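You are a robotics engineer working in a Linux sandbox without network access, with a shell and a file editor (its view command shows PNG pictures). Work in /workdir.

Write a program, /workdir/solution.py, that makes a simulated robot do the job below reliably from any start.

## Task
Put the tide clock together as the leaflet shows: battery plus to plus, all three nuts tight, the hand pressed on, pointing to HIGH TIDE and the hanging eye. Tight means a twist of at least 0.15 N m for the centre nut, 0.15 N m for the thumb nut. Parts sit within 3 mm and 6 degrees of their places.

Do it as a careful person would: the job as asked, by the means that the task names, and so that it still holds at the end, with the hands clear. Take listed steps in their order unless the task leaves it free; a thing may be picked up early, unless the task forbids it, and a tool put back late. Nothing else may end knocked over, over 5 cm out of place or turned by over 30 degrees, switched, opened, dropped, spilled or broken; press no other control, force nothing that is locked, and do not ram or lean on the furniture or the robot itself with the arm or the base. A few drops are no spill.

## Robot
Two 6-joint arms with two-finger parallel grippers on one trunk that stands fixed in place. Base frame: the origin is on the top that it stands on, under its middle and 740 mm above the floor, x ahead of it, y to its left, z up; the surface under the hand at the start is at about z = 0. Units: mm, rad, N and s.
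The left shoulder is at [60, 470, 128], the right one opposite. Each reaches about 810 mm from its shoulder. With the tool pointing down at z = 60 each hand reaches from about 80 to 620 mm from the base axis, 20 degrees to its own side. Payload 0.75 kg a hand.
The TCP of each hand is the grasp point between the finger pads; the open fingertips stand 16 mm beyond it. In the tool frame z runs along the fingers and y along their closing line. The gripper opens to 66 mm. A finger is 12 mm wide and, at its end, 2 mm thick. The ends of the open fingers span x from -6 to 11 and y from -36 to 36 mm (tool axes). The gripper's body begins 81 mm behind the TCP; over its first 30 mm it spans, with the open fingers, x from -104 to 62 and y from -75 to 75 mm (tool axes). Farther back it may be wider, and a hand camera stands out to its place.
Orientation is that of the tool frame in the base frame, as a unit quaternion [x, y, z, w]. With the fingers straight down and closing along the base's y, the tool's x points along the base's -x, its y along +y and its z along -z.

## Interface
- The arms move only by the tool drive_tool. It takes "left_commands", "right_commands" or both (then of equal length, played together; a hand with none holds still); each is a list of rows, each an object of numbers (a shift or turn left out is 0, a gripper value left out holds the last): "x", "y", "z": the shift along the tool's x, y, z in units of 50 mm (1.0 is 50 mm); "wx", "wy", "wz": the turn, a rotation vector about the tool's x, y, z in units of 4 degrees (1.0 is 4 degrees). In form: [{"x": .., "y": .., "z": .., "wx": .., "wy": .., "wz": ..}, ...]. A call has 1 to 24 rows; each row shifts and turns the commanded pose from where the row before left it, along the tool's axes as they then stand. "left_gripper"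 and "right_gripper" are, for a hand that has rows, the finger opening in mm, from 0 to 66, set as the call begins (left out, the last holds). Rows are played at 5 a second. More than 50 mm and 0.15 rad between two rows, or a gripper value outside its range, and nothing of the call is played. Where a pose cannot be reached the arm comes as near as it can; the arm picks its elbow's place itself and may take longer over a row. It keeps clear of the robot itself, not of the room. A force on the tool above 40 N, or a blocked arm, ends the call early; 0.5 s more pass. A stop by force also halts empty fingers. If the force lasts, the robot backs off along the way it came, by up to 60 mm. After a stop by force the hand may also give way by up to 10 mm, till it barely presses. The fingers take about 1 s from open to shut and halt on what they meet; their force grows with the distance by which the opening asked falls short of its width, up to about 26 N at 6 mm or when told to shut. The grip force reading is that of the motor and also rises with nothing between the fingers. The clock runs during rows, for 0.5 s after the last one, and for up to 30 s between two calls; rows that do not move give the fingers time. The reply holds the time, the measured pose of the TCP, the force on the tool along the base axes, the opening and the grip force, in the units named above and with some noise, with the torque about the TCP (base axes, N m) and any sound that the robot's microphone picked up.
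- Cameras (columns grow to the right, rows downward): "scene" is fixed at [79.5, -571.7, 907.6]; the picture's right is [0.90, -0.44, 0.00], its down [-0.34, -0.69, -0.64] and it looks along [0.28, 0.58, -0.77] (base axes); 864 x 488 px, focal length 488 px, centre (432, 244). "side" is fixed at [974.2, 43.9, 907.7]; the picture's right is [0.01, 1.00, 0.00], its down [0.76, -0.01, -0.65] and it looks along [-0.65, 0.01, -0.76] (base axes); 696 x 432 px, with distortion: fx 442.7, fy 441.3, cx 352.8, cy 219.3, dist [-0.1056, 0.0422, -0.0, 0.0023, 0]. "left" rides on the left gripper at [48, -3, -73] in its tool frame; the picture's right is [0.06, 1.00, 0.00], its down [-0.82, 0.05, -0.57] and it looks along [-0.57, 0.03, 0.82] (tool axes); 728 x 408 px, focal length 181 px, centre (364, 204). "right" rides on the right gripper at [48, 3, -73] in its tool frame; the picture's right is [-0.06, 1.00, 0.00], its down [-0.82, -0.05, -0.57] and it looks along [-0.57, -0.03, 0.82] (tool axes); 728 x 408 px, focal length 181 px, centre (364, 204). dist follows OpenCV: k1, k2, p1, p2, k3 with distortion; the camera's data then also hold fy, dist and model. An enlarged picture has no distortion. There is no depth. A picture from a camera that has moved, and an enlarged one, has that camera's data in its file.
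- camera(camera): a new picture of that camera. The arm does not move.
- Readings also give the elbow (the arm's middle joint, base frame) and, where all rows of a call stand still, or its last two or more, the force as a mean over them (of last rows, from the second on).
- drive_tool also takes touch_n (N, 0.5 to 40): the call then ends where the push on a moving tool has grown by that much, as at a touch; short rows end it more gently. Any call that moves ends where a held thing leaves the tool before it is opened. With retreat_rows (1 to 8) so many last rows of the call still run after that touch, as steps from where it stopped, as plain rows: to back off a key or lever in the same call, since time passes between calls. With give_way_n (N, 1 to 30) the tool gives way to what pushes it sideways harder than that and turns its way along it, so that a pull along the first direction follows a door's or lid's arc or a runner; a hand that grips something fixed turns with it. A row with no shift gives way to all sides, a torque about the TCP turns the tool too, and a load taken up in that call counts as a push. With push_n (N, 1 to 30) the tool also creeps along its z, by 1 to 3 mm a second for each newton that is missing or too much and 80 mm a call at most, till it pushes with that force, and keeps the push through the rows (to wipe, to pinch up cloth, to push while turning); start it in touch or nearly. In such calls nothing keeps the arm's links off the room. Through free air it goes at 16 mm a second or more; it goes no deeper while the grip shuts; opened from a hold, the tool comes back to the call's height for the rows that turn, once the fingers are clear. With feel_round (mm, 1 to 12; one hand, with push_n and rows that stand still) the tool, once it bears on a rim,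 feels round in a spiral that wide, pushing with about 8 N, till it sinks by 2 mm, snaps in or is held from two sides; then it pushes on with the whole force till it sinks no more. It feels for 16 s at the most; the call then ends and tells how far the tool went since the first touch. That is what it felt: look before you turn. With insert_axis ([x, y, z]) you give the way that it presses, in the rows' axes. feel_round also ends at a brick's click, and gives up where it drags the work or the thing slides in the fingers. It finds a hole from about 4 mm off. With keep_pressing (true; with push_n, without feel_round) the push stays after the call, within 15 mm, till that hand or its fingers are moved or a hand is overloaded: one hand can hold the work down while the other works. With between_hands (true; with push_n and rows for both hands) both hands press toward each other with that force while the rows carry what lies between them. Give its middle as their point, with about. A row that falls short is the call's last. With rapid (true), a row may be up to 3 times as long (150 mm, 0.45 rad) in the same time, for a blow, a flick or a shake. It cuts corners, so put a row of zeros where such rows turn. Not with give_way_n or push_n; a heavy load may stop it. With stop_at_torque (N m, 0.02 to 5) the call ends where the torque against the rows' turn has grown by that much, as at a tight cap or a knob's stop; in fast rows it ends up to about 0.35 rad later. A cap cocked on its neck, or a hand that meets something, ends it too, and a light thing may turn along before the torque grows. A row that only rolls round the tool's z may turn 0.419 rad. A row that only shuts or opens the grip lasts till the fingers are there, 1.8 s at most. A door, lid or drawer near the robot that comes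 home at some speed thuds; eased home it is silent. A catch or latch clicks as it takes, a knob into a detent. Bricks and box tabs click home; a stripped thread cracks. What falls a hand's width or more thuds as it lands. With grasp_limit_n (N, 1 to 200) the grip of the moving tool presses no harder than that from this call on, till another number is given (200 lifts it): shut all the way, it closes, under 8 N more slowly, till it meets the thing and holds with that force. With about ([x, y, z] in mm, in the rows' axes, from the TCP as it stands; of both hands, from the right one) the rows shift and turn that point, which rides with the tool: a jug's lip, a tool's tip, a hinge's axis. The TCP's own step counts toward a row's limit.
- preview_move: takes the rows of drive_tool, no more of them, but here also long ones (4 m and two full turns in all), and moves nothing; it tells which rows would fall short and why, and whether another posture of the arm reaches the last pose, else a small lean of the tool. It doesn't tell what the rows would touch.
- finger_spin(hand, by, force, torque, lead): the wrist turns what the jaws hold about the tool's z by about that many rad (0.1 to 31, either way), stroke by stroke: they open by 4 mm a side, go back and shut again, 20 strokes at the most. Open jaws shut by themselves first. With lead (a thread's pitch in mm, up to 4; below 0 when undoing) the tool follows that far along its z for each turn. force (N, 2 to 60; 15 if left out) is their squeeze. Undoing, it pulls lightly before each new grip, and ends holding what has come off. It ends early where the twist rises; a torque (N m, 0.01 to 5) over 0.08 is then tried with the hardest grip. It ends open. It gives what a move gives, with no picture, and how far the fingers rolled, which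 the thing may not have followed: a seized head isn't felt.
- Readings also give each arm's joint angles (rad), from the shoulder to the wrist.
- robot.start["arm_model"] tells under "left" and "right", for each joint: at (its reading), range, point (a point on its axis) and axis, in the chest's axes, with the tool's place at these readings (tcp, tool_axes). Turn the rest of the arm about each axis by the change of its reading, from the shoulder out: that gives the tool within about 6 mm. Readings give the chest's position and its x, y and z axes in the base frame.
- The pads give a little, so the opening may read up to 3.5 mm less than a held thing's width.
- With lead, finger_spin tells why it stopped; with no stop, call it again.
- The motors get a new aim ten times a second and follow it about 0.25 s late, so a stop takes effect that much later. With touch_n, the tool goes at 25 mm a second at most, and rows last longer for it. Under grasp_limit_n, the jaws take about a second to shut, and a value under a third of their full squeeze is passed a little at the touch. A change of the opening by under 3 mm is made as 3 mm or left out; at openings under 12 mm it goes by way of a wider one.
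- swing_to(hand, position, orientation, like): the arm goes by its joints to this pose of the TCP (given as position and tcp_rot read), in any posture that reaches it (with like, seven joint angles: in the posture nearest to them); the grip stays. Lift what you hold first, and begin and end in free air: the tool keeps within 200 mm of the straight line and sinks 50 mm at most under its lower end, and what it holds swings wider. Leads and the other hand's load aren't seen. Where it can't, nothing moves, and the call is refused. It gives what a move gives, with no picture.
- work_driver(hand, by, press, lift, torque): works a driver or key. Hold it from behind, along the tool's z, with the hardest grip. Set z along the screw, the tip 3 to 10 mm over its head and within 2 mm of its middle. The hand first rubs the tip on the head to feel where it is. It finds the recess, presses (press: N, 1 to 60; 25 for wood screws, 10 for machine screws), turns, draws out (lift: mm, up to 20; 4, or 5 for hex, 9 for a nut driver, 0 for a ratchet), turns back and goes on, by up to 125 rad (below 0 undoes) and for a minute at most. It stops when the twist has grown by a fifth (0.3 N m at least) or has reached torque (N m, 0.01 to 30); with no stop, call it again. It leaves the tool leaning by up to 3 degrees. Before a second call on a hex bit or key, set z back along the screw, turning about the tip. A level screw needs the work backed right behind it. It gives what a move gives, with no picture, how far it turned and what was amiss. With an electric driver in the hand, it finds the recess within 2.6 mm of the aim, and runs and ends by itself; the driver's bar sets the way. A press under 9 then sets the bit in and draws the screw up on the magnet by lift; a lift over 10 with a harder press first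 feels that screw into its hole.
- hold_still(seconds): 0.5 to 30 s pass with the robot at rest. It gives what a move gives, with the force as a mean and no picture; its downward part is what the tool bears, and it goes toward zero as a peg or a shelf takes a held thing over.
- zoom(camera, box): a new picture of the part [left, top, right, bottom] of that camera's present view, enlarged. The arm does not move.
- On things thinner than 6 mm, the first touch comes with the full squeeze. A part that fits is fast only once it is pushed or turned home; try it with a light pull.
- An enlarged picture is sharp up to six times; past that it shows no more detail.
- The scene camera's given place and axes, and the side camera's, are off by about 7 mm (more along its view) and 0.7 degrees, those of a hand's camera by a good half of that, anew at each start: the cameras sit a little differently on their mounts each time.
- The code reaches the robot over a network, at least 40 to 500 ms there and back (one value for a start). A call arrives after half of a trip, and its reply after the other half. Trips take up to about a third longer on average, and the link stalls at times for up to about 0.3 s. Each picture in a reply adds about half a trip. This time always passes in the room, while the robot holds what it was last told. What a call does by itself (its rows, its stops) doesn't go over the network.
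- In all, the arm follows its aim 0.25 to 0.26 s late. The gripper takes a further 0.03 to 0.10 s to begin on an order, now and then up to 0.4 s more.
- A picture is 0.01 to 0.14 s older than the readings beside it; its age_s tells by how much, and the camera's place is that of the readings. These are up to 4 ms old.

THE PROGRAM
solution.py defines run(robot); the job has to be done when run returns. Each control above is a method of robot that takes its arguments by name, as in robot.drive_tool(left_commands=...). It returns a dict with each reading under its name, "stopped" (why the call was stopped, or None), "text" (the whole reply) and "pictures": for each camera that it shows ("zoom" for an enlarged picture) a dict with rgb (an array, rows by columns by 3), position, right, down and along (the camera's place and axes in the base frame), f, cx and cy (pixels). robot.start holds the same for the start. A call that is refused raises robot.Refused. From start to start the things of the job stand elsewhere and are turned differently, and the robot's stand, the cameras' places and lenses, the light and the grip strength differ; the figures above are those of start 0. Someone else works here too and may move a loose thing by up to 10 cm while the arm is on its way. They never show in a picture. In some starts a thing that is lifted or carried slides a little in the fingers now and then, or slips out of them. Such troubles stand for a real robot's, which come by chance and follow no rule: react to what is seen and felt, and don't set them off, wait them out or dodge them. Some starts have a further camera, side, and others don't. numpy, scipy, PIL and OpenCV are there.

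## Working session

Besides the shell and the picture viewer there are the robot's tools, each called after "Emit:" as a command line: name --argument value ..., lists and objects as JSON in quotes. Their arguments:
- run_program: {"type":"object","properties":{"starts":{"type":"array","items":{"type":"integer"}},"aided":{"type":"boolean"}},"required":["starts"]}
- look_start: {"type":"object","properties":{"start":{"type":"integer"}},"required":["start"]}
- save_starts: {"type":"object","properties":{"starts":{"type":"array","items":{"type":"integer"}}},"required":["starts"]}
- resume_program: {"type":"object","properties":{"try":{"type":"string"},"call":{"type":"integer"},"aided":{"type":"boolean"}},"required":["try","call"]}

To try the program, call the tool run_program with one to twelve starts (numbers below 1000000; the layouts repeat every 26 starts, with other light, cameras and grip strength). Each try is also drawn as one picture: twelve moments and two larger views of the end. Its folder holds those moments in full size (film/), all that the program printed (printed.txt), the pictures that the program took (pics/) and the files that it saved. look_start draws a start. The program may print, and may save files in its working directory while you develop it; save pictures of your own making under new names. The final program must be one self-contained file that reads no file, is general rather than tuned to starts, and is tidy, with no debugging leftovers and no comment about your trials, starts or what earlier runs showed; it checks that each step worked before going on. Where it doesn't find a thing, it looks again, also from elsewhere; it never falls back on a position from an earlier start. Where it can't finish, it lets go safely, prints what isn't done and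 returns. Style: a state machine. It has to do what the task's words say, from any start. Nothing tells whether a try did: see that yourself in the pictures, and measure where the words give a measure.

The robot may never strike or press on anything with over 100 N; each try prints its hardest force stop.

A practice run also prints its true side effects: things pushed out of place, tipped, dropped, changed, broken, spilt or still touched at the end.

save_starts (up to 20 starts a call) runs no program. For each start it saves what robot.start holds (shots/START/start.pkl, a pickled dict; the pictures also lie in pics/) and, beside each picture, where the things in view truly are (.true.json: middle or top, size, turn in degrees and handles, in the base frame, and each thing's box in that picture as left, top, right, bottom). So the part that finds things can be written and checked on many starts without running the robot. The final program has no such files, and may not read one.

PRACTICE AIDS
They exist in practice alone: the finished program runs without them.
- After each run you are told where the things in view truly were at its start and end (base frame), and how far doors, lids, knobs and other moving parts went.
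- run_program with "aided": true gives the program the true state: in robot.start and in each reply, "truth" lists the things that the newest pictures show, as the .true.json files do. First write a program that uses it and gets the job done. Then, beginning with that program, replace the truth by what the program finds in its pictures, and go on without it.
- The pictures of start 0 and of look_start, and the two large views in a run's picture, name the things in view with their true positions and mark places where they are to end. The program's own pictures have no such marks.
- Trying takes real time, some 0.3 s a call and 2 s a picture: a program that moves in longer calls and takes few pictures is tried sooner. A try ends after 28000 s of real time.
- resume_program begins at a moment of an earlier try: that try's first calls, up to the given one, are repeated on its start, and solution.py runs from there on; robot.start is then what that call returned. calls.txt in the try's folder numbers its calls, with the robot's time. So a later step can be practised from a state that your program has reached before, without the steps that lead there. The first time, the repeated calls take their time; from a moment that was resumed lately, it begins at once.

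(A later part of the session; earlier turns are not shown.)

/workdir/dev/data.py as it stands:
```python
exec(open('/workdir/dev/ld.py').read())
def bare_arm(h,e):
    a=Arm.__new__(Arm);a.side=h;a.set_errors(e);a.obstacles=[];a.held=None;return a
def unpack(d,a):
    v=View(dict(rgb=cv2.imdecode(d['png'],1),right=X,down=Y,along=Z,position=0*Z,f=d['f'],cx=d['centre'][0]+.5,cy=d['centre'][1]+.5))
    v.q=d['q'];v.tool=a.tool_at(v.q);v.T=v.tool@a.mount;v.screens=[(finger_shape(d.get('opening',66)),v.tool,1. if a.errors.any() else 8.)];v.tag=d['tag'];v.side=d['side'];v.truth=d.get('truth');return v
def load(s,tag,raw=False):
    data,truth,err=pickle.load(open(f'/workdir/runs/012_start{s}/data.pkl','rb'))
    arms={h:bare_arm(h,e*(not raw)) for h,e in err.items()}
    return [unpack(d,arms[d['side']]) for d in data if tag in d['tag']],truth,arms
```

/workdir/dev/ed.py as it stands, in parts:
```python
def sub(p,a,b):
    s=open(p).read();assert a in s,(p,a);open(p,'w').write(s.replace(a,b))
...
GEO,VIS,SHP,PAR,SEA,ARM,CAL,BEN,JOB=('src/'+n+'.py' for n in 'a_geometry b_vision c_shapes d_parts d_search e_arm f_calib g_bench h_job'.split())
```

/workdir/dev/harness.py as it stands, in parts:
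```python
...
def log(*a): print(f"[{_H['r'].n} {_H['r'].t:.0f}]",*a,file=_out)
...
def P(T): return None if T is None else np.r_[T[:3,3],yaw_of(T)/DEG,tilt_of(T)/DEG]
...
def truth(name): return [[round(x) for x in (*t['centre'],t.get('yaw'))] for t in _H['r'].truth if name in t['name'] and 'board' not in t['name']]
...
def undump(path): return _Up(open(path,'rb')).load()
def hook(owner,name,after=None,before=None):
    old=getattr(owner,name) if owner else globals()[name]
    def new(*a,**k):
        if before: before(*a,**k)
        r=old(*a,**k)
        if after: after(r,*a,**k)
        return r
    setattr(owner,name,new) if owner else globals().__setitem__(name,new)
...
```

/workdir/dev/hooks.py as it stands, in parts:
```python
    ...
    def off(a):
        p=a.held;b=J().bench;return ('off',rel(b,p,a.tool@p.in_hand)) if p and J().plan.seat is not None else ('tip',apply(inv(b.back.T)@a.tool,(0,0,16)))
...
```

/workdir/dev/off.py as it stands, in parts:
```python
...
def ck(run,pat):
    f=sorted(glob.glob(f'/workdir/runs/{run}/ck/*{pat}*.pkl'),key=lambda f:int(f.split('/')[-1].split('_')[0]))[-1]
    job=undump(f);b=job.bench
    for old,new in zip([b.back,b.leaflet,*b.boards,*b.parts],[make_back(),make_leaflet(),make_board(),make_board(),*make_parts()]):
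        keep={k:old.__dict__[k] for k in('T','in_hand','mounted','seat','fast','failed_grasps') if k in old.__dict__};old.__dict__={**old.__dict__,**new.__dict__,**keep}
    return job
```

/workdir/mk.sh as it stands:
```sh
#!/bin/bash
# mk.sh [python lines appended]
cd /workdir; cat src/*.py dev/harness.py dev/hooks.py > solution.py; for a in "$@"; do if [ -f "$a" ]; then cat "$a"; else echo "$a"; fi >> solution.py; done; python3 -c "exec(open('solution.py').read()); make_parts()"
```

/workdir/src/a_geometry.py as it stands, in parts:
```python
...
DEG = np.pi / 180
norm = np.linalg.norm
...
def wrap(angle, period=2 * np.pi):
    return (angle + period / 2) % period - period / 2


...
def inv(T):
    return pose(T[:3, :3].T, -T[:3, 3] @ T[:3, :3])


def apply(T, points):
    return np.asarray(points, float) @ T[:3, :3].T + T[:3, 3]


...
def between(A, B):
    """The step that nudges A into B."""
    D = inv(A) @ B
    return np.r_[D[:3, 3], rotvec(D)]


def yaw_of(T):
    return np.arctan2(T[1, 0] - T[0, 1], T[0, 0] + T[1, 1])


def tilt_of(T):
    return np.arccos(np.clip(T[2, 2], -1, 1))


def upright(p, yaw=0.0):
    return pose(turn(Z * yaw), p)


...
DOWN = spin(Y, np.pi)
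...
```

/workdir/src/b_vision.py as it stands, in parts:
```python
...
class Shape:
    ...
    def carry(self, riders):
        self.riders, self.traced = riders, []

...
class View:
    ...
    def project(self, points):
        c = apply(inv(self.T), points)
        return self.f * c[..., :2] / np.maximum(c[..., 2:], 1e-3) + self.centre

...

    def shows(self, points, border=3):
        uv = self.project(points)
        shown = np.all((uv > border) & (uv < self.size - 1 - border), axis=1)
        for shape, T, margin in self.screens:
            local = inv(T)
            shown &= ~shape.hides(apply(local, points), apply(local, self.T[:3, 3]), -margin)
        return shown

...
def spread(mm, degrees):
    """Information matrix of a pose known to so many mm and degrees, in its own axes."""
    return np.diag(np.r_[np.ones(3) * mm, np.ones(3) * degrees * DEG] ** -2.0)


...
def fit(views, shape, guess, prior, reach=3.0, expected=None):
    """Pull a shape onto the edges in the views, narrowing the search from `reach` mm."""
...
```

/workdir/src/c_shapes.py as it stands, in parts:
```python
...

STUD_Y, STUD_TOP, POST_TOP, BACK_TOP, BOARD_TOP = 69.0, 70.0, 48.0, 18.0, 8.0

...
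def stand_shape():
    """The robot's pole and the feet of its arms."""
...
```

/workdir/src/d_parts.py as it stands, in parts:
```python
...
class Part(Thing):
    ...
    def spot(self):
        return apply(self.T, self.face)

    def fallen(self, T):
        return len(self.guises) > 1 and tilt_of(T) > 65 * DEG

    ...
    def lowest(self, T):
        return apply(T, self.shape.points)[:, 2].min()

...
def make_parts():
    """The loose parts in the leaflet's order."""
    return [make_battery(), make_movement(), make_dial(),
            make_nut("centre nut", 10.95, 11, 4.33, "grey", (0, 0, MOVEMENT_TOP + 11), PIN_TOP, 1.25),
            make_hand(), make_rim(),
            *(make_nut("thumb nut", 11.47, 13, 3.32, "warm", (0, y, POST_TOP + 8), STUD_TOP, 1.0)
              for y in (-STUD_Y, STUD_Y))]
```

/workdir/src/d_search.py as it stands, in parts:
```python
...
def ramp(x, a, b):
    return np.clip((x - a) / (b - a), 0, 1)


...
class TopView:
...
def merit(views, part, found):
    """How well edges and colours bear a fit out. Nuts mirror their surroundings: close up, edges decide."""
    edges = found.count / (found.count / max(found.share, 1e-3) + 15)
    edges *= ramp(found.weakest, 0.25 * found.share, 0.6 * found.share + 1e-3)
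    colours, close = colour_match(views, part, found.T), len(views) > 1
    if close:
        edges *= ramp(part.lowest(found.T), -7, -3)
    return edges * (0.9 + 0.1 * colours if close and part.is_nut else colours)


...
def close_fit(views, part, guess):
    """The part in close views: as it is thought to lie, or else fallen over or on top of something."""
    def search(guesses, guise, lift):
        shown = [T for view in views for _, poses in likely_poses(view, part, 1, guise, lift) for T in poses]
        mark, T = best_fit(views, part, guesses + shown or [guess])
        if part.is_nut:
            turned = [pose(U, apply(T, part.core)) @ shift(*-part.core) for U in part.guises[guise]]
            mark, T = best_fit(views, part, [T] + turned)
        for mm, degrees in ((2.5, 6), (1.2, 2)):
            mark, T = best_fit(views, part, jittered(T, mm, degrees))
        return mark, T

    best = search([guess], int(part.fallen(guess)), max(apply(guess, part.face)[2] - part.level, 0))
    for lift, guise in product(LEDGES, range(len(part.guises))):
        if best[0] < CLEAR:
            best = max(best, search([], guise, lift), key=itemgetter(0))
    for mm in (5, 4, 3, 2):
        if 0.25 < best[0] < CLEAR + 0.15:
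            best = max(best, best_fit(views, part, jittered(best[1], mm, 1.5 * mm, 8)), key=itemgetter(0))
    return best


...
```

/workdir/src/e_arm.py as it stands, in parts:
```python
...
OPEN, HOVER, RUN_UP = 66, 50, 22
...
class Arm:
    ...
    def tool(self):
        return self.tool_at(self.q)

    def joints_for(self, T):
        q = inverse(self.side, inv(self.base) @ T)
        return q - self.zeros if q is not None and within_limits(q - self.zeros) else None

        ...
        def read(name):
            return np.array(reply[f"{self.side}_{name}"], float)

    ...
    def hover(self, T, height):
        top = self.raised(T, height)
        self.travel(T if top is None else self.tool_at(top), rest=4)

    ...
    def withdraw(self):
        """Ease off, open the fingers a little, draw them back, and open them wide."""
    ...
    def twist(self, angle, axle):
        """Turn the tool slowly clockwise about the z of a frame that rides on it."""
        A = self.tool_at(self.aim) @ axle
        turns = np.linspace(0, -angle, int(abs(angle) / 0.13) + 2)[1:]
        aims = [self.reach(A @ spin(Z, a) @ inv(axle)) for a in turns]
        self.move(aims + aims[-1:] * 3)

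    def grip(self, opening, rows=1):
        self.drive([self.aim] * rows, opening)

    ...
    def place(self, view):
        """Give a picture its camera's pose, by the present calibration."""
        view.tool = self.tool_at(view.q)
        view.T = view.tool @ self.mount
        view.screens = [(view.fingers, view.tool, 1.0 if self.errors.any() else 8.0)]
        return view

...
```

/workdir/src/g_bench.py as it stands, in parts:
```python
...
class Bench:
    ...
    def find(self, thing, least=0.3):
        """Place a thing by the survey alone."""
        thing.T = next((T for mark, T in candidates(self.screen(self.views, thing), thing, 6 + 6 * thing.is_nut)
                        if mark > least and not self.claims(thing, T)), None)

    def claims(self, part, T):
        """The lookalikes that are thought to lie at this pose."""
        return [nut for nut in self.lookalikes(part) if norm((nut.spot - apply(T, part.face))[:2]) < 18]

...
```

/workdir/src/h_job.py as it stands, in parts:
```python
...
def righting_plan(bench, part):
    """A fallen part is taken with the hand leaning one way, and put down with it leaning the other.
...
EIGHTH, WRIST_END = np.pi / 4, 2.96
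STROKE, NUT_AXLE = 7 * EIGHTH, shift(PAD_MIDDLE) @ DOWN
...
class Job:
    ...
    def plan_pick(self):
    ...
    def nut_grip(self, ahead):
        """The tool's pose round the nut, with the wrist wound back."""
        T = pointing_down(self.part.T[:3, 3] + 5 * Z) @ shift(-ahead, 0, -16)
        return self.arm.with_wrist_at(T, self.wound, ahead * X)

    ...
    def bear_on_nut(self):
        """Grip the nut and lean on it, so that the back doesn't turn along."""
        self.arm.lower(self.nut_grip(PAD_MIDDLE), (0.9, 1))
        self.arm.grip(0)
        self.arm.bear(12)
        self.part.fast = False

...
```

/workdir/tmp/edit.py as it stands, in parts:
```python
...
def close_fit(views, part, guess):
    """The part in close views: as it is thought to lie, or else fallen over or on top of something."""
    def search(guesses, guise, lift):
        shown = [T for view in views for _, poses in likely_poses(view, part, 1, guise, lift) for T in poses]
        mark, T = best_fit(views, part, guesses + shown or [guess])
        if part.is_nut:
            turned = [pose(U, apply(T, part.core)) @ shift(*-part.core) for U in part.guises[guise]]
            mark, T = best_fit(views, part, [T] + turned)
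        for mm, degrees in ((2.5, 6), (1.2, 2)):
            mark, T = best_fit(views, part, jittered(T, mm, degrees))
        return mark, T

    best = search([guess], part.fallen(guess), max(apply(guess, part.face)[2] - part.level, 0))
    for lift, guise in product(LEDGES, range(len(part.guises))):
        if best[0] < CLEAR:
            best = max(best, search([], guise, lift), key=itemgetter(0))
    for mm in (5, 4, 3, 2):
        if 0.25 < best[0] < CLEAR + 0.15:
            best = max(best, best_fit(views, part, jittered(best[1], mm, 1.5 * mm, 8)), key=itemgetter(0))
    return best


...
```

```bash
cd /workdir; sed -n 251,480p src/h_job.py; cat dev/t_insp.py dev/off.py dev/ed.py
```

```text
        self.arm.hover(goal, HOVER + 10)
        with suppress(Trouble):
            self.arm.lower(above(goal, 10), (4, 3))
        self.arm.set_down()
        return State.LOCATE

    def start_over(self):
        """Lay the held part down, so as to take it anew."""
        planned = self.plan.grasp
        self.plan = relay_plan(self.bench, [self.arm], [Grasp(inv(self.part.in_hand), planned.width)], self.part)
        if self.plan.arm is None:
            self.plan = Plan(0, self.arm, planned, place=self.origin)
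        return State.LAY_DOWN

    def over_seat(self, height):
        """The tool's pose that holds the part so high over its seat; after a miss, a little aside."""
        aside = NUDGES[self.misses % len(NUDGES)]
        return shift(*aside + height * Z) @ self.bench.back.T @ self.plan.seat @ inv(self.part.in_hand)

    def carry(self):
        bench, part, arm, plan = self.bench, self.part, self.arm, self.plan
        if part.is_nut:
            if tilt_of(DOWN @ part.in_hand) > 6 * DEG:
                return self.start_over()
            tool = arm.with_wrist_at(self.over_seat(0), -STROKE / 2, part.in_hand[:3, 3])
            plan.seat = upright(plan.seat[:3, 3], yaw_of(inv(bench.back.T) @ tool @ part.in_hand))
        arm.hover(self.over_seat(part.entry), HOVER)
        bench.watch_load(arm)
        return State.ALIGN if bench.back_stands(arm) else State.LOCATE_BACK

    def align(self):
        """Bring the part to just over the place where it enters, and see that it is in line."""
        bench, part, arm = self.bench, self.part, self.arm
        for _ in range(3):
            arm.lower(self.over_seat(part.entry + 3.5), (0.6, 2), apply(part.in_hand, part.guides))
            bench.watch_load(arm)
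            if not bench.back_stands(arm):
                raise Trouble("the back has moved")
            goal = self.over_seat(part.entry + 3.5)
            aside, _ = arm.miss(goal, apply(part.in_hand, part.guides))
            if aside < 1 and abs(yaw_of(goal @ inv(arm.tool))) < 1.5 * DEG:
                break
        return State.INSERT

    def insert(self):
        bench, part, arm = self.bench, self.part, self.arm
        part.seat = self.plan.seat
        arm.sink(self.over_seat(part.thread))
        if not arm.heard_snap:
            bench.watch_load(arm)
            _, height, _, yaw = bench.offset(part, arm.tool @ part.in_hand)
            if height > part.perch or part.crown and abs(yaw) > 3 * DEG:
                return self.try_again()
        if part.is_nut:
            return self.start_thread()
        if part.crown:
            arm.bear(PUSH)
            part.fast = arm.heard_snap
        arm.let_go()
        return State.LOCATE_BACK

    def try_again(self):
        self.misses += 1
        self.arm.rise(HOVER)
        if self.misses % len(NUDGES) == 0:
            return self.start_over()
        return State.CARRY if self.part.crown else State.LOCATE_BACK

    # ---- finishing a part in its place

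    def touch(self, point, opening, ahead):
        """Set the fingertips down about a point. Returns the arm that did."""
        arm = self.bench.arm_for(point)
        T = arm.with_wrist_at(pointing_down(point) @ shift(-ahead, 0, -16), 0, ahead * X)
        arm.hover(T, HOVER + 15)
        arm.grip(opening)
        arm.lower(above(T, 5), (1, 2))
        arm.sink(T)
        return arm

    def press(self):
        """Push a part home with the shut fingertips."""
        part = self.part
        arm = self.touch(part.T[:3, 3] + part.crown * Z, 0, PAD_MIDDLE)
        arm.bear(PUSH)
        part.fast = True
        arm.withdraw()
        return State.LOCATE_BACK

    def turn_dial(self):
        """Turn the loose dial with both fingertips on its face."""
        dial = self.part
        yaw = self.bench.offset(dial, dial.T)[3] - DIAL_LEAD
        arm = self.touch(dial.spot, OPEN, 0)
        arm.roll(np.clip(yaw + 0.01 * np.sign(yaw), -2.5, 2.5), step=0.05)
        arm.withdraw()
        dial.T = dial.T @ spin(Z, -yaw)
        return State.LOCATE_BACK

    # ---- nuts

    def start_thread(self):
        nut, arm = self.part, self.arm
        with suppress(Trouble):
            arm.twist(STROKE, nut.in_hand)
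            arm.bear(6)
            self.bench.watch_load(arm)
        if self.bench.offset(nut, arm.tool @ nut.in_hand)[1] > nut.thread + 1.5:
            return self.try_again()
        nut.T, arm.held = arm.tool @ nut.in_hand, None
        self.drags, self.heights, self.dial_in_doubt = [0.04], [], nut is self.bench.centre_nut
        self.wind_back()
        return State.SCREW

    def note_flats(self):
        """Work out how far the wrist can wind back so that the fingers meet the nut's flats."""
        on_corners = self.arm.opening > 0.96 * self.part.grasps[0].width
        self.wound = (self.arm.aim[5] + on_corners * EIGHTH / 2 + WRIST_END) % EIGHTH - WRIST_END

    def wind_back(self):
        self.note_flats()
        self.arm.roll(self.wound - self.arm.aim[5], NUT_OPENING)

    def nut_grip(self, ahead):
        """The tool's pose round the nut, with the wrist wound back."""
        T = pointing_down(self.part.T[:3, 3] + 5 * Z) @ shift(-ahead, 0, -16)
        return self.arm.with_wrist_at(T, self.wound, ahead * X)

    def sight_nut(self):
        """Look at the nut from over it. Returns its height above its seat."""
        bench, nut, arm = self.bench, self.part, self.arm
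        if norm(arm.tool[:3, 3] - nut.spot) > 30:
            arm.hover(self.nut_grip(0), HOVER)
            arm.grip(NUT_OPENING)
        if not bench.glance(arm, nut, spread(2, 0.3), (-4, 0, 4)):
            raise Trouble(f"the {nut.name} isn't on its thread")
        return bench.offset(nut, nut.T)[1]

    def bear_on_nut(self):
        """Grip the nut and lean on it, so that the back doesn't turn along."""
        self.arm.lower(self.nut_grip(PAD_MIDDLE), (0.9, 1))
        self.arm.grip(0)
        self.arm.bear(12)
        self.part.fast = False

    def leave_nut(self):
        """The centre nut may have dragged the dial round, so that is checked again."""
        self.heights, self.dial_in_doubt = [], False
        if self.part is self.bench.centre_nut:
            self.bench.set_mounted(self.bench.dial, False)
        self.arm.withdraw()
        return State.LOCATE_BACK

    def screw(self):
        """One stroke of the wrist, for as long as the nut is off its seat and goes down."""
        arm, heights = self.arm, self.heights
        heights.append(self.sight_nut())
        eighths = int(8 * (heights[-1] - 0.7) / self.part.pitch)
        if eighths < 1 or len(heights) > 2 and heights[-3] - heights[-1] < 0.5:
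            return self.leave_nut() if self.dial_in_doubt else State.TIGHTEN
        if np.any(arm.miss(self.nut_grip(0)) > (1.8, 2)):
            arm.lower(self.nut_grip(0), (0.9, 1.2))
        arm.roll(EIGHTH * min(eighths, (WRIST_END - arm.aim[5]) // EIGHTH), 0)
        self.drags.append(arm.torque[2])
        self.wind_back()
        return State.SCREW

    def tighten(self):
        """Twist in short steps till the torque is reached."""
        nut, arm = self.part, self.arm
        self.bear_on_nut()
        floor = (self.bench.back.T @ nut.seats[0])[2, 3] + 1.2
        twists, flats = [0.0], arm.opening
        while not nut.fast and arm.aim[5] < 2.6 and apply(arm.tool, 16 * Z)[2] > floor:
            arm.twist(np.clip((TIGHT + 0.03 - twists[-1]) / TWIST_RATE, 0.08, 0.06 * len(twists) + 0.1), NUT_AXLE)
            twist = arm.torque[2] - np.median(self.drags)
            if twist > FIRM:
                arm.drive([arm.aim] * 3)
                twist = (twist + arm.torque[2] - np.median(self.drags)) / 2
            twists.append(twist)
            flats, firm = min(flats, arm.opening), sum(twist > FIRM for twist in twists)
            nut.fast = twist > TIGHT or firm > (0 if arm.opening > flats + 0.4 else 3)
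            if sum(twist > TIGHT / 2 for twist in twists) > 6:
                break
        self.note_flats()
        return self.leave_nut()

    def loosen(self):
        """Undo the centre nut a little, so that the dial can be turned."""
        self.part, self.wound = self.bench.centre_nut, self.wound % EIGHTH
        self.sight_nut()
        self.bear_on_nut()
        self.arm.twist(-3 * EIGHTH, NUT_AXLE)
        self.note_flats()
        return self.leave_nut()

    # ---- when something went wrong, and the end

    def recover(self):
        bench, part, arm = self.bench, self.part, self.arm
        if part is None:
            return State.SURVEY
        if arm and arm.held and arm.opening > max(self.plan.grasp.width - 5, 1):
            self.misses += 1
            arm.rise(np.clip(150 - arm.tool[2, 3], 10, HOVER))
            return State.LOCATE_BACK if self.plan.seat is not None and self.misses % 3 else self.start_over()
        if arm and arm.held:
            part.T, arm.held = part.lying(apply(arm.tool @ part.in_hand, part.face) * [1, 1, 0], 0), None
        for arm in bench.arms:
            arm.withdraw()
        return State.LOCATE_BACK

    def finish(self):
        for arm in self.bench.arms:
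            for action in (arm.set_down, arm.withdraw, arm.park):
                with suppress(Exception):
                    action()
        undone = [part.name for part in self.bench.parts if not part.mounted]
        print(f"Not done: {', '.join(undone)}." if undone else "The tide clock is put together.")
        return State.END


def run(robot):
    job = Job(robot)
    while job.state is not State.END:
        job.step()
exec(open('/workdir/dev/off.py').read())
parts={p.name:p for p in make_parts()};ims=[]
for a in sys.argv[2:]:
    s,n=a.split(':');V,name,g,T=undump(min(glob.glob(f'/workdir/runs/{sys.argv[1]}_start{s}/d/*_insp.pkl'),key=lambda f:abs(int(f.split('/')[-1].split('_')[0])+1-int(n))));p=parts[name];t=time.time()
    m,U=close_fit(V,p,g);f=fit(V,p.shape,U,spread(.1,.1),.5);print(a,name,P(U),round(m,2),round(f.share,2),round(f.weakest,2),'was',P(T),f'{time.time()-t:.1f}s')
    ims.append(np.hstack([_overlay(v,[(p.shape,U)])[:,140:590] for v in V]))
cv2.imwrite('/workdir/tmp/m.png',np.vstack([cv2.resize(i,(900,408)) for i in ims]))
exec(open('/workdir/dev/ld.py').read());exec(open('/workdir/dev/harness.py').read())
import time
def ck(run,pat):
    f=sorted(glob.glob(f'/workdir/runs/{run}/ck/*{pat}*.pkl'),key=lambda f:int(f.split('/')[-1].split('_')[0]))[-1]
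    job=undump(f);b=job.bench
    for old,new in zip([b.back,b.leaflet,*b.boards,*b.parts],[make_back(),make_leaflet(),make_board(),make_board(),*make_parts()]):
        keep={k:old.__dict__[k] for k in('T','in_hand','mounted','seat','fast','failed_grasps') if k in old.__dict__};old.__dict__={**old.__dict__,**new.__dict__,**keep}
    return job
def sub(p,a,b):
    s=open(p).read();assert a in s,(p,a);open(p,'w').write(s.replace(a,b))
def cut(p,a,b,new):
    s=open(p).read();i=s.index(a);j=s.index(b,i) if b else len(s);open(p,'w').write(s[:i]+new+s[j:])
GEO,VIS,SHP,PAR,SEA,ARM,CAL,BEN,JOB=('src/'+n+'.py' for n in 'a_geometry b_vision c_shapes d_parts d_search e_arm f_calib g_bench h_job'.split())
```

```bash
cd /workdir; python3 - <<'E'
exec(open('dev/ed.py').read())
sub(SEA,"best = search([guess], part.fallen(guess), ","best = search([guess], int(part.fallen(guess)), ")
E
python3 dev/t_insp.py 026 36:874 36:880 36:890 36:540 36:546 36:620 36:628 36:927 33:654 33:660 33:671 33:764 33:650
```

```text
36:874 thumb nut [ 181.19 -218.96   13.61 -178.09  179.45] 0.62 0.62 0.57 was None 9.7s
36:880 thumb nut [ 181.07 -218.92   13.95  -94.51  179.03] 0.67 0.67 0.65 was None 9.6s
36:890 thumb nut [ 181.27 -217.62    4.26  -80.57   39.01] 0.39 0.41 0.35 was None 18.4s
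36:540 rim [338.91 105.42  26.08  86.09   8.69] 0.61 0.62 0.52 was None 8.4s
36:546 rim [338.78 105.66  26.19   3.94   8.41] 0.89 0.91 0.89 was None 6.3s
36:620 rim [338.66 105.6   26.01   3.94   8.52] 0.9 0.91 0.91 was None 6.3s
36:628 rim [338.93 105.7   26.22   3.88   8.74] 0.89 0.93 0.87 was [340.54 100.61  19.34   3.17  12.14] 3.4s
36:927 thumb nut [398.05  76.16  13.84 -12.59  79.71] 0.54 0.61 0.39 was [ 431.14   98.73   -7.41 -174.83   25.14] 18.5s
33:654 thumb nut [372.78 106.45  37.89   7.81  88.36] 0.43 0.46 0.29 was None 19.1s
33:660 thumb nut [379.77  86.64  54.4  179.37 106.05] 0.39 0.38 0.26 was None 20.0s
33:671 thumb nut [359.6   65.85  12.9  -31.47  85.58] 0.51 0.57 0.38 was [388.4   82.83 -10.87   1.64   0.  ] 19.4s
33:764 thumb nut [ 187.38 -296.35    6.43  -86.89   47.58] 0.77 0.78 0.73 was [ 187.39 -296.35    6.43  -83.09   47.57] 2.4s
33:650 thumb nut [287.33  27.03  56.56 -44.59   0.85] 0.76 0.8 0.77 was [287.29  26.84  56.55 -44.95   0.  ] 2.3s
```

```bash
cd /workdir; python3 - <<'E'
import cv2,numpy as np
im=cv2.imread('tmp/m.png');rows=[im[i*408:(i+1)*408] for i in range(13)]
sel=[0,2,7,8,9,10]
cv2.imwrite('tmp/m2.png',np.vstack([np.hstack([rows[sel[i]],rows[sel[i+1]]]) for i in (0,2,4)]))
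E
```

```text
(no output)
```

View /workdir/tmp/m2.png

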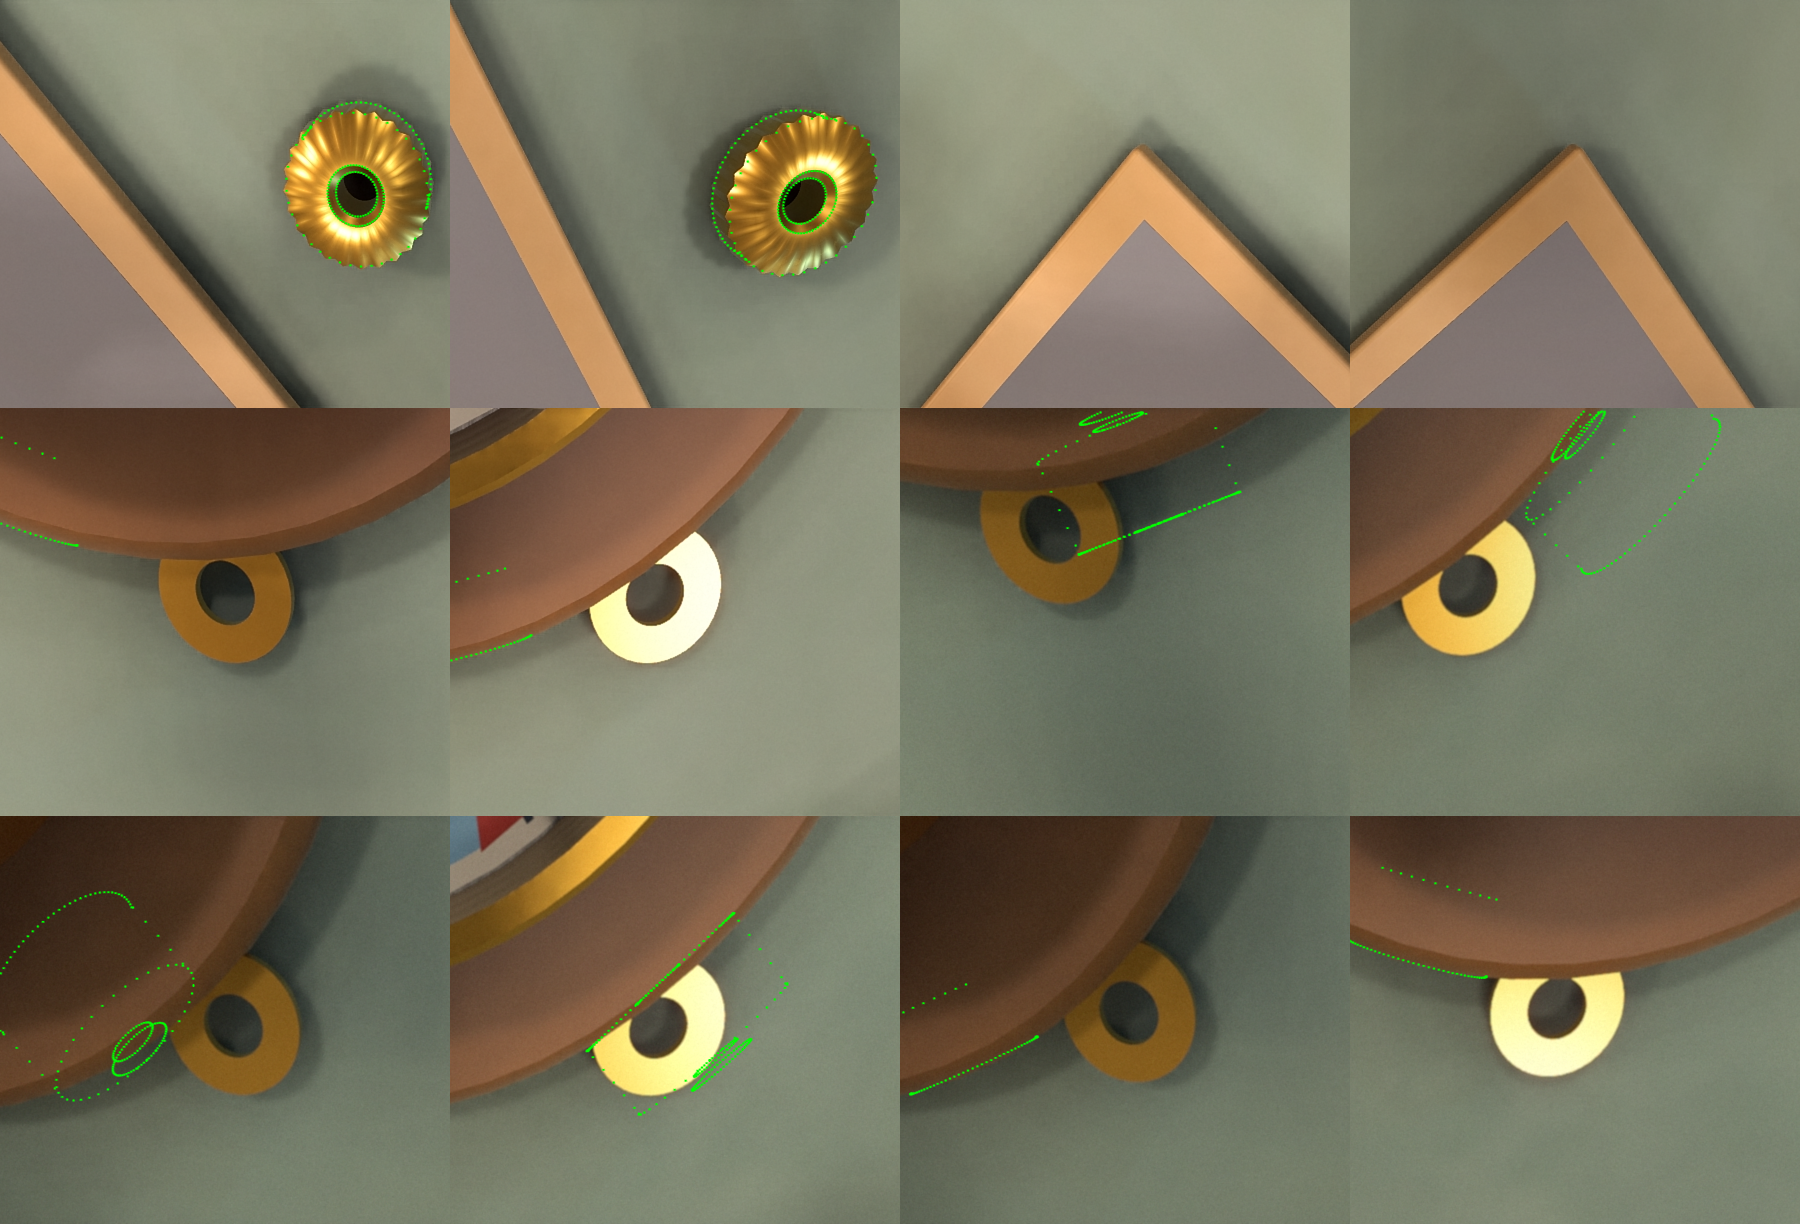

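```bash
cd /workdir; python3 - <<'E'
exec(open('dev/ed.py').read())
sub(VIS,'''    def shows(self, points, border=3):
        uv = self.project(points)
        shown = np.all((uv > border) & (uv < self.size - 1 - border), axis=1)
''','''    def frames(self, points, border=3):
        uv = self.project(points)
        return np.all((uv > border) & (uv < self.size - 1 - border), axis=-1)

    def shows(self, points, border=3):
        shown = self.frames(points, border)
''')
sub(SEA,'''        edges *= ramp(part.lowest(found.T), -7, -3)
''','''        edges *= ramp(part.lowest(found.T), -7, -3) * all(view.frames(apply(found.T, part.core)) for view in views)
''')
E
python3 dev/t_insp.py 026 36:874 36:880 36:890 36:540 36:927 33:654 33:660 33:671; nproc; cat dev/t_close.py dev/t_chart.py dev/ld.py
```

```text
36:874 thumb nut [ 181.19 -218.96   13.61 -178.09  179.45] 0.62 0.62 0.57 was None 10.3s
36:880 thumb nut [ 181.07 -218.92   13.95  -94.51  179.03] 0.67 0.67 0.65 was None 10.3s
36:890 thumb nut [ 191.51 -242.5    25.4   134.27   44.03] 0.27 0.3 0.22 was None 21.2s
36:540 rim [338.91 105.42  26.08  86.09   8.69] 0.61 0.62 0.52 was None 10.1s
36:927 thumb nut [398.05  76.16  13.84 -12.59  79.71] 0.54 0.61 0.39 was [ 431.14   98.73   -7.41 -174.83   25.14] 19.1s
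33:654 thumb nut [372.78 106.45  37.89   7.81  88.36] 0.43 0.46 0.29 was None 19.3s
33:660 thumb nut [379.77  86.64  54.4  179.37 106.05] 0.39 0.38 0.26 was None 20.7s
33:671 thumb nut [359.6   65.85  12.9  -31.47  85.58] 0.51 0.57 0.38 was [388.4   82.83 -10.87   1.64   0.  ] 20.7s
2
exec(open('/workdir/dev/off.py').read());exec(open('/workdir/dev/data.py').read().split('\n',1)[1])
parts={p.name:p for p in make_parts()}
for s in range(26,38):
    row=[]
    for name in('centre nut','thumb nut'):
        V,tr,arms=load(s,name)
        for tag in sorted({v.tag for v in V}):
            W=[v for v in V if v.tag==tag];t=W[-1].truth
            if len(W)<2 or norm(np.subtract(W[0].truth['centre'],t['centre']))>2: continue
            r=[]
            for p in (parts['centre nut'],parts['thumb nut']):
                f,m=close_fit(W,p,upright(np.add(t['centre'],(3,-2,-6))));r.append((m,f.share,norm(apply(f.T,p.face/2)-t['centre']),tilt_of(f.T)/DEG))
            a,b=r if name[0]=='c' else r[::-1]
            row.append(f"{name[0]} t{t['tilt']:.0f}/{a[3]:.0f} e{a[2]:.0f} {a[0]:.2f}/{b[0]:.2f} |")
    print(s,*row)
exec(open('/workdir/dev/off.py').read());exec(open('/workdir/dev/data.py').read().split('\n',1)[1])
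class Rb: start=pickle.load(open(glob.glob('/workdir/shots/*/start.pkl')[0],'rb'))
def bench(s):
    V,tr,arms=load(s,'survey');b=Bench(Rb)
    for a in b.arms: a.set_errors(arms[a.side].errors)
    for v in V: v.arm=b.arms[v.side=='right'];v.fingers=finger_shape(66)
    b.views=V;b.find_fixture(b.back,.25);b.chart();return b,tr
if __name__=='__main__':
  for s in map(int,sys.argv[1:]):
    b,tr=bench(s);out=[]
    def who(p,T): return ''.join({'c':'C','t':'T'}[k[0]] for k,t in tr.items() if 'nut' in k and norm(apply(T,p.face)[:2]-t['centre'][:2])<15)
    for p in b.parts[3],b.parts[6]:
        out.append(p.name[:4]+':'+','.join(f"{m:.2f}{who(p,T)}" for m,T in candidates(b.screen(b.views,p),p,12)[:6]))
    print(s,*out,[who(p,p.T) if p.T is not None else None for p in b.parts if p.is_nut])
import sys,pickle,glob
sys.path.insert(0,'/workdir/dev')
for f in sorted(glob.glob('/workdir/src/*.py')): exec(compile(open(f).read(),f,'exec'))
np.set_printoptions(precision=2,suppress=True,linewidth=200)
from mont import montage
exec(open('/workdir/dev/viz.py').read())
exec(open('/workdir/dev/plot.py').read())
```

```bash
cd /workdir; cat > dev/t_reg.py <<'E'
exec(open('/workdir/dev/off.py').read())
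from collections import defaultdict
parts={p.name:p for p in make_parts()}
for kind in sys.argv[2:]:
  R=defaultdict(list)
  for f in sorted(glob.glob(f'/workdir/runs/{sys.argv[1]}_start*/d/*_{kind}.pkl')):
    V,name,g,T=undump(f)
    if T is None or name=='back': continue
    if kind=='load': T=V[0].tool@T
    if kind=='gl' and np.allclose(g,T): continue
    r=fit(V,parts[name].shape,T,spread(1,2),1);R[name].append((r.share,r.weakest,r.weakest/max(r.share,.01),norm(between(T,r.T)[:3]),f.split('start')[1].replace('/d/',':').split('_')[0]))
  for n,L in R.items():
    A=np.array([l[:4] for l in L]);print(kind,n,len(L),*[np.percentile(A[:,i],q) for i,q in ((0,[0,10,50]),(1,[0,10,50]),(2,[0,10,50]),(3,[50,90,100]))],[l[4] for l in sorted(L,key=lambda l:l[1])[:4]])
E
time python3 dev/t_reg.py 026 insp gl load
```

```text
insp battery 26 [0.58 0.64 0.74] [0.42 0.5  0.68] [0.64 0.78 0.92] [0.09 0.23 0.48] ['29:78', '33:126', '33:89', '36:86']
insp movement 31 [0.56 0.62 0.67] [0.43 0.54 0.64] [0.76 0.86 0.95] [0.07 0.27 0.32] ['30:158', '29:148', '32:242', '31:199']
insp dial 61 [0.74 0.89 0.95] [0.64 0.85 0.94] [0.87 0.96 0.99] [0.01 0.02 0.04] ['34:272', '35:171', '32:282', '28:385']
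insp centre nut 50 [0.62 0.74 0.84] [0.5  0.66 0.8 ] [0.82 0.88 0.96] [0.1  0.18 0.32] ['36:366', '27:344', '34:276', '36:411']
insp hand 22 [0.71 0.78 0.8 ] [0.65 0.71 0.78] [0.89 0.91 0.96] [0.02 0.03 0.04] ['31:499', '33:393', '37:418', '26:464']
insp rim 25 [0.72 0.9  0.92] [0.63 0.88 0.91] [0.88 0.98 0.98] [0.17 0.25 0.31] ['36:626', '37:423', '31:504', '30:428']
insp thumb nut 89 [0.56 0.62 0.78] [0.34 0.5  0.74] [0.46 0.82 0.94] [0.13 0.25 1.82] ['36:1759', '36:925', '36:1379', '36:936']
gl movement 17 [0.69 0.72 0.82] [0.59 0.62 0.77] [0.85 0.87 0.94] [0.05 0.24 0.29] ['32:208', '33:134', '36:134', '35:136']
gl dial 12 [0.95 0.95 0.96] [0.93 0.94 0.95] [0.98 0.99 0.99] [0.01 0.02 0.02] ['29:156', '26:157', '31:207', '30:166']
gl centre nut 115 [0.77 0.8  0.85] [0.69 0.74 0.8 ] [0.89 0.91 0.95] [0.08 0.18 0.28] ['34:262', '37:332', '29:253', '34:286']
gl hand 11 [0.89 0.9  0.91] [0.73 0.76 0.87] [0.8  0.85 0.96] [0.09 0.13 0.4 ] ['30:388', '32:447', '33:397', '34:363']
gl rim 13 [0.88 0.91 0.93] [0.84 0.87 0.91] [0.93 0.95 0.97] [0.08 0.15 0.19] ['29:384', '34:402', '31:508', '32:487']
gl thumb nut 196 [0.71 0.77 0.82] [0.63 0.69 0.76] [0.86 0.88 0.94] [0.08 0.17 1.2 ] ['29:658', '31:772', '26:924', '31:761']
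gl battery 12 [0.63 0.69 0.75] [0.59 0.61 0.7 ] [0.85 0.89 0.92] [0.1  0.26 0.47] ['31:89', '30:80', '26:81', '34:85']
load battery 46 [0.68 0.74 0.83] [0.55 0.66 0.75] [0.77 0.82 0.92] [0.01 0.13 0.5 ] ['37:120', '32:98', '33:99', '27:100']
load movement 58 [0.59 0.63 0.7 ] [0.45 0.55 0.64] [0.74 0.83 0.91] [0.01 0.12 0.48] ['37:183', '37:160', '37:150', '33:146']
load dial 49 [0.86 0.88 0.95] [0.83 0.86 0.93] [0.96 0.96 0.98] [0. 0. 0.] ['27:189', '31:229', '28:185', '33:201']
load centre nut 74 [0.84 0.88 0.9 ] [0.8  0.84 0.87] [0.93 0.95 0.97] [0.02 0.06 0.11] ['33:227', '31:255', '28:240', '34:226']
load hand 59 [0.73 0.78 0.86] [0.33 0.57 0.71] [0.45 0.71 0.82] [0.02 0.1  0.27] ['29:361', '26:432', '26:444', '34:381']
load rim 58 [0.66 0.78 0.88] [0.55 0.71 0.82] [0.81 0.87 0.95] [0.   0.03 0.08] ['29:405', '32:507', '28:458', '37:453']
load thumb nut 101 [0.82 0.87 0.89] [0.69 0.82 0.86] [0.84 0.94 0.97] [0.02 0.06 0.17] ['27:560', '26:597', '33:810', '33:814']
real	0m53.312s
user	0m46.053s
sys	0m2.246s
```

```bash
cd /workdir; python3 - <<'E'
exec(open('dev/ed.py').read())
sub(SEA,'''    edges = found.count / (found.count / max(found.share, 1e-3) + 15)
    edges *= ramp(found.weakest, 0.25 * found.share, 0.6 * found.share + 1e-3)
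''','''    share = max(found.share, 1e-3)
    edges = found.count / (found.count / share + 15) * ramp(found.weakest / share, 0.3, 0.8)
''')
sub('dev/t_close.py',"f,m=close_fit(W,p,upright(np.add(t['centre'],(3,-2,-6))));r.append((m,f.share,norm(apply(f.T,p.face/2)-t['centre']),tilt_of(f.T)/DEG))","m,U=close_fit(W,p,upright(np.add(t['centre'],(3,-2,-6))));r.append((m,0,norm(apply(U,p.face/2)-t['centre']),tilt_of(U)/DEG))")
sub('dev/t_chart.py',"for p in b.parts if p.is_nut])","for p in b.parts if p.is_nut],[None if p.T is None else round(min(norm(p.spot[:2]-t['centre'][:2]) for k,t in tr.items() if p.name in k)) for p in b.parts if not p.is_nut])")
E
(python3 dev/t_chart.py 26 27 28 29 30 31 > tmp/a.txt 2>&1 &  python3 dev/t_chart.py 32 33 34 35 36 37 > tmp/b.txt 2>&1; wait); cat tmp/a.txt tmp/b.txt
```

```text
26 cent:0.88C,0.41,0.33,0.31,0.25,0.23 thum:0.91T,0.91T,0.88C,0.52,0.36,0.35 ['C', 'T', 'T'] [2, 1, 0, 13, 1]
27 cent:0.99C,0.26,0.23,0.21,0.20,0.17 thum:0.98T,0.98T,0.50,0.31,0.30,0.29 ['C', 'T', 'T'] [1, 1, 1, 11, 1]
28 cent:0.93C,0.24,0.22,0.18,0.17 thum:0.96T,0.82T,0.52,0.37,0.34,0.31 ['C', 'T', 'T'] [2, 1, 1, 13, 1]
29 cent:0.89,0.34,0.26,0.24,0.23 thum:0.91T,0.86T,0.34,0.33,0.33,0.26 ['', 'T', 'T'] [1, 3, 1, 13, 3]
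30 cent:0.65C,0.21,0.21,0.21,0.17,0.15 thum:0.97T,0.95T,0.53,0.36,0.25,0.23 ['C', 'T', 'T'] [2, 0, 0, 13, 1]
31 cent:0.68C,0.45,0.36,0.27,0.25,0.22 thum:0.94T,0.93T,0.58,0.44,0.33,0.27 ['C', 'T', 'T'] [2, 1, 2, 10, 33]
32 cent:0.91C,0.23,0.23,0.20,0.18 thum:0.93T,0.91T,0.43,0.36,0.35,0.30 ['C', 'T', 'T'] [1, 1, 1, 13, 1]
33 cent:0.91C,0.38,0.35,0.28,0.25 thum:0.98T,0.64,0.52T,0.40,0.33,0.29 ['C', 'T', ''] [2, 3, 2, 13, 2]
34 cent:0.93C,0.40T,0.35,0.33,0.24,0.21 thum:0.91T,0.90T,0.58,0.26,0.23,0.20 ['C', 'T', 'T'] [3, 1, 0, 13, 2]
35 cent:0.99C,0.35,0.35,0.31,0.31,0.28 thum:0.98T,0.98T,0.65C,0.47,0.34,0.28 ['C', 'T', 'T'] [2, 64, 1, 13, 2]
36 cent:0.96C,0.57T,0.23,0.22,0.20 thum:0.98T,0.92C,0.89T,0.59,0.40,0.30 ['C', 'T', 'T'] [1, 4, 2, 12, 2]
37 cent:0.92C,0.27,0.25,0.23,0.23 thum:0.98T,0.91T,0.49,0.29,0.28,0.28 ['C', 'T', 'T'] [2, 1, 1, 12, 1]
```

```bash
cd /workdir; python3 - <<'E'
exec(open('dev/ed.py').read())
sub(SHP,"STUD_Y, STUD_TOP, POST_TOP, BACK_TOP, BOARD_TOP = 69.0, 70.0, 48.0, 18.0, 8.0","EYE_X, STUD_Y = 89.0, 69.0\nSTUD_TOP, POST_TOP, BACK_TOP, BOARD_TOP = 70.0, 48.0, 18.0, 8.0")
sub(SHP,"(89, 0)","(EYE_X, 0)")
sub(PAR,"89 * X","EYE_X * X")
sub(BEN,'''                        if mark > least and not self.claims(thing, T)), None)
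''','''                        if mark > least and not (thing.is_nut and self.spoken_for(thing, T))), None)

    def spoken_for(self, nut, T):
        """Whether what looks like a nut here is another nut, or the hanging eye."""
        return self.claims(nut, T) or norm((apply(T, nut.face) - apply(self.back.T, EYE_X * X))[:2]) < 14
''')
E
ls runs/026_start36/ck | sort -n | tail -40 | head -30; ls runs/026_start32/ck | sort -n | sed -n 10,22p
cat > tmp/r.py <<'E'
exec(open('/workdir/dev/off.py').read())
job=ck('026_start36','LOCATE_thumbnut');b=job.bench;b.stand.shape=stand_shape();p=job.part
print([ (q.name,q.mounted) for q in b.parts]);b.back.shape.carry([(p.shape,p.seat) for p in b.parts if p.mounted])
p.T=upright((181,-219,13.2),1)@DOWN
for i in range(4):
    t=time.time();pl=righting_plan(b,p)
    if pl.arm is None: print('none');break
    a,c=p.T@pl.grasp.T,pl.place@pl.grasp.T
    print(pl.cost,pl.arm.side,'tool',P(a),'->',P(c),'part',P(pl.place),'tip',apply(pl.grasp.T,(3.4,0,16)),time.time()-t,pl.arm.joints_for(a),pl.arm.joints_for(c));p.T=pl.place
    if not p.fallen(p.T): break
job=ck('026_start32','126_PLAN_PICK');b=job.bench;b.stand.shape=stand_shape();job.plan_pick();pl=job.plan;print(P(job.part.T),pl.cost,pl.grasp.lean,P(job.part.T@pl.grasp.T),pl.seat is None)
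E
python3 tmp/r.py
```

```text
1171_LOCATE_thumbnut.pkl
1238_RECOVER_thumbnut.pkl
1241_LOCATE_BACK_thumbnut.pkl
1246_CHOOSE_thumbnut.pkl
1246_LOCATE_thumbnut.pkl
1311_RECOVER_thumbnut.pkl
1314_LOCATE_BACK_thumbnut.pkl
1319_CHOOSE_thumbnut.pkl
1319_LOCATE_thumbnut.pkl
1381_CHECK_thumbnut.pkl
1381_PLAN_PICK_thumbnut.pkl
1381_RECOVER_thumbnut.pkl
1384_LOCATE_BACK_thumbnut.pkl
1388_CHOOSE_thumbnut.pkl
1388_LOCATE_thumbnut.pkl
1392_CHECK_thumbnut.pkl
1392_PLAN_PICK_thumbnut.pkl
1392_RECOVER_thumbnut.pkl
1395_LOCATE_BACK_thumbnut.pkl
1399_CHOOSE_thumbnut.pkl
1399_LOCATE_thumbnut.pkl
1470_RECOVER_thumbnut.pkl
1473_LOCATE_BACK_thumbnut.pkl
1478_CHOOSE_thumbnut.pkl
1478_LOCATE_thumbnut.pkl
1539_RECOVER_thumbnut.pkl
1542_LOCATE_BACK_thumbnut.pkl
1547_CHOOSE_thumbnut.pkl
1547_LOCATE_thumbnut.pkl
1612_RECOVER_thumbnut.pkl
106_INSERT_battery.pkl
114_LOCATE_BACK_battery.pkl
118_CHOOSE_battery.pkl
118_LOCATE_battery.pkl
122_CHECK_battery.pkl
122_CHOOSE_battery.pkl
122_LOCATE_movement.pkl
126_CHECK_movement.pkl
126_PICK_movement.pkl
126_PLAN_PICK_movement.pkl
130_RECOVER_movement.pkl
133_LOCATE_BACK_movement.pkl
138_CHOOSE_movement.pkl
[('battery', True), ('movement', True), ('dial', True), ('centre nut', True), ('hand', True), ('rim', True), ('thumb nut', True), ('thumb nut', False)]
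19.176176355143145 right tool [ 186.66 -210.18   18.19   57.3   147.  ] -> [161.89   4.    24.73 180.   133.  ] part [158.8    4.    13.55 180.   100.  ] tip [1.09 0.   6.58] 1.375593662261963 [1.04 0.37 1.93 0.12 1.46 0.13] [ 1.05  0.8   1.23  0.78  1.62 -2.16]
17.746892756210105 left tool [155.31   4.    26.33 -90.   180.  ] -> [178.    74.69  26.33 180.   180.  ] part [178.    71.2   13.55  90.   100.  ] tip [ 1.97 -0.    7.35] 1.0129640102386475 [-1.37  0.53  1.48 -0.06  1.1  -1.45] [-1.28  0.35  1.79 -0.06  0.97  0.21]
6.98758447626687 left tool [178.    88.57  22.22  90.   147.  ] -> [155.97 132.    20.36 180.   133.  ] part [150.45 132.     1.75 180.    20.  ] tip [ 1.84 -0.    6.22] 0.7684125900268555 [-1.16  0.13  2.29 -0.96  0.25 -2.  ] [-0.95  0.5   1.82 -0.71  1.39  2.42]
[ 209.92  477.24    7.33 -145.5    11.12] 3.8877500777732683 -0.5585053606381855 [206.12 477.86  31.71  64.14 156.47] False
```

```bash
cd /workdir; cat > dev/audit.py <<'E'
def _audit(job):
    b=job.bench;log('AUDIT truth',[truth(n) for n in('battery','movement','dial','nut','hand','rim','back')])
    for nut in [p for p in b.parts if p.is_nut and p.mounted][::-1]:
        try:
            job.part=nut;job.arm,job.wound=_H['w',id(nut)];a=job.arm;nut.T=b.back.T@nut.seat
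            ws=[job.wound%EIGHTH+k*EIGHTH for k in range(-2,3)];c=[]
            for w in ws:
                job.wound=w;c.append(abs(wrap(yaw_of(inv(b.back.T)@job.nut_grip(0)@DOWN),np.pi)))
            job.wound=ws[int(np.argmin(c))] if nut is b.centre_nut else ws[2]
            a.hover(job.nut_grip(0),HOVER+10);a.grip(34);job.bear_on_nut();M=[]
            for i in range(7): a.twist(-0.08,NUT_AXLE);M.append((float(a.torque[2]),a.opening))
            log('AUDIT',nut.name,M);print('audit',nut.name,[m[0] for m in M]);a.withdraw();nut.T=None
        except Exception as e: log('AUDIT fail',_tb.format_exc());a.withdraw();nut.T=None
def EXPERIMENT(job):
    b=job.bench
    if int(_H['r'].start['left_position'][0]*10)%2: b.parts[6:]=b.parts[:5:-1];log('SWAPPED');print('swapped')
    hook(Job,'note_flats',lambda r,j:_H.__setitem__(('w',id(j.part)),(j.arm,j.wound)))
    hook(Job,'finish',None,_audit)
STOP=lambda job:_H['r'].t>2500
E
./mk.sh dev/audit.py
```

```text
(no output)
```

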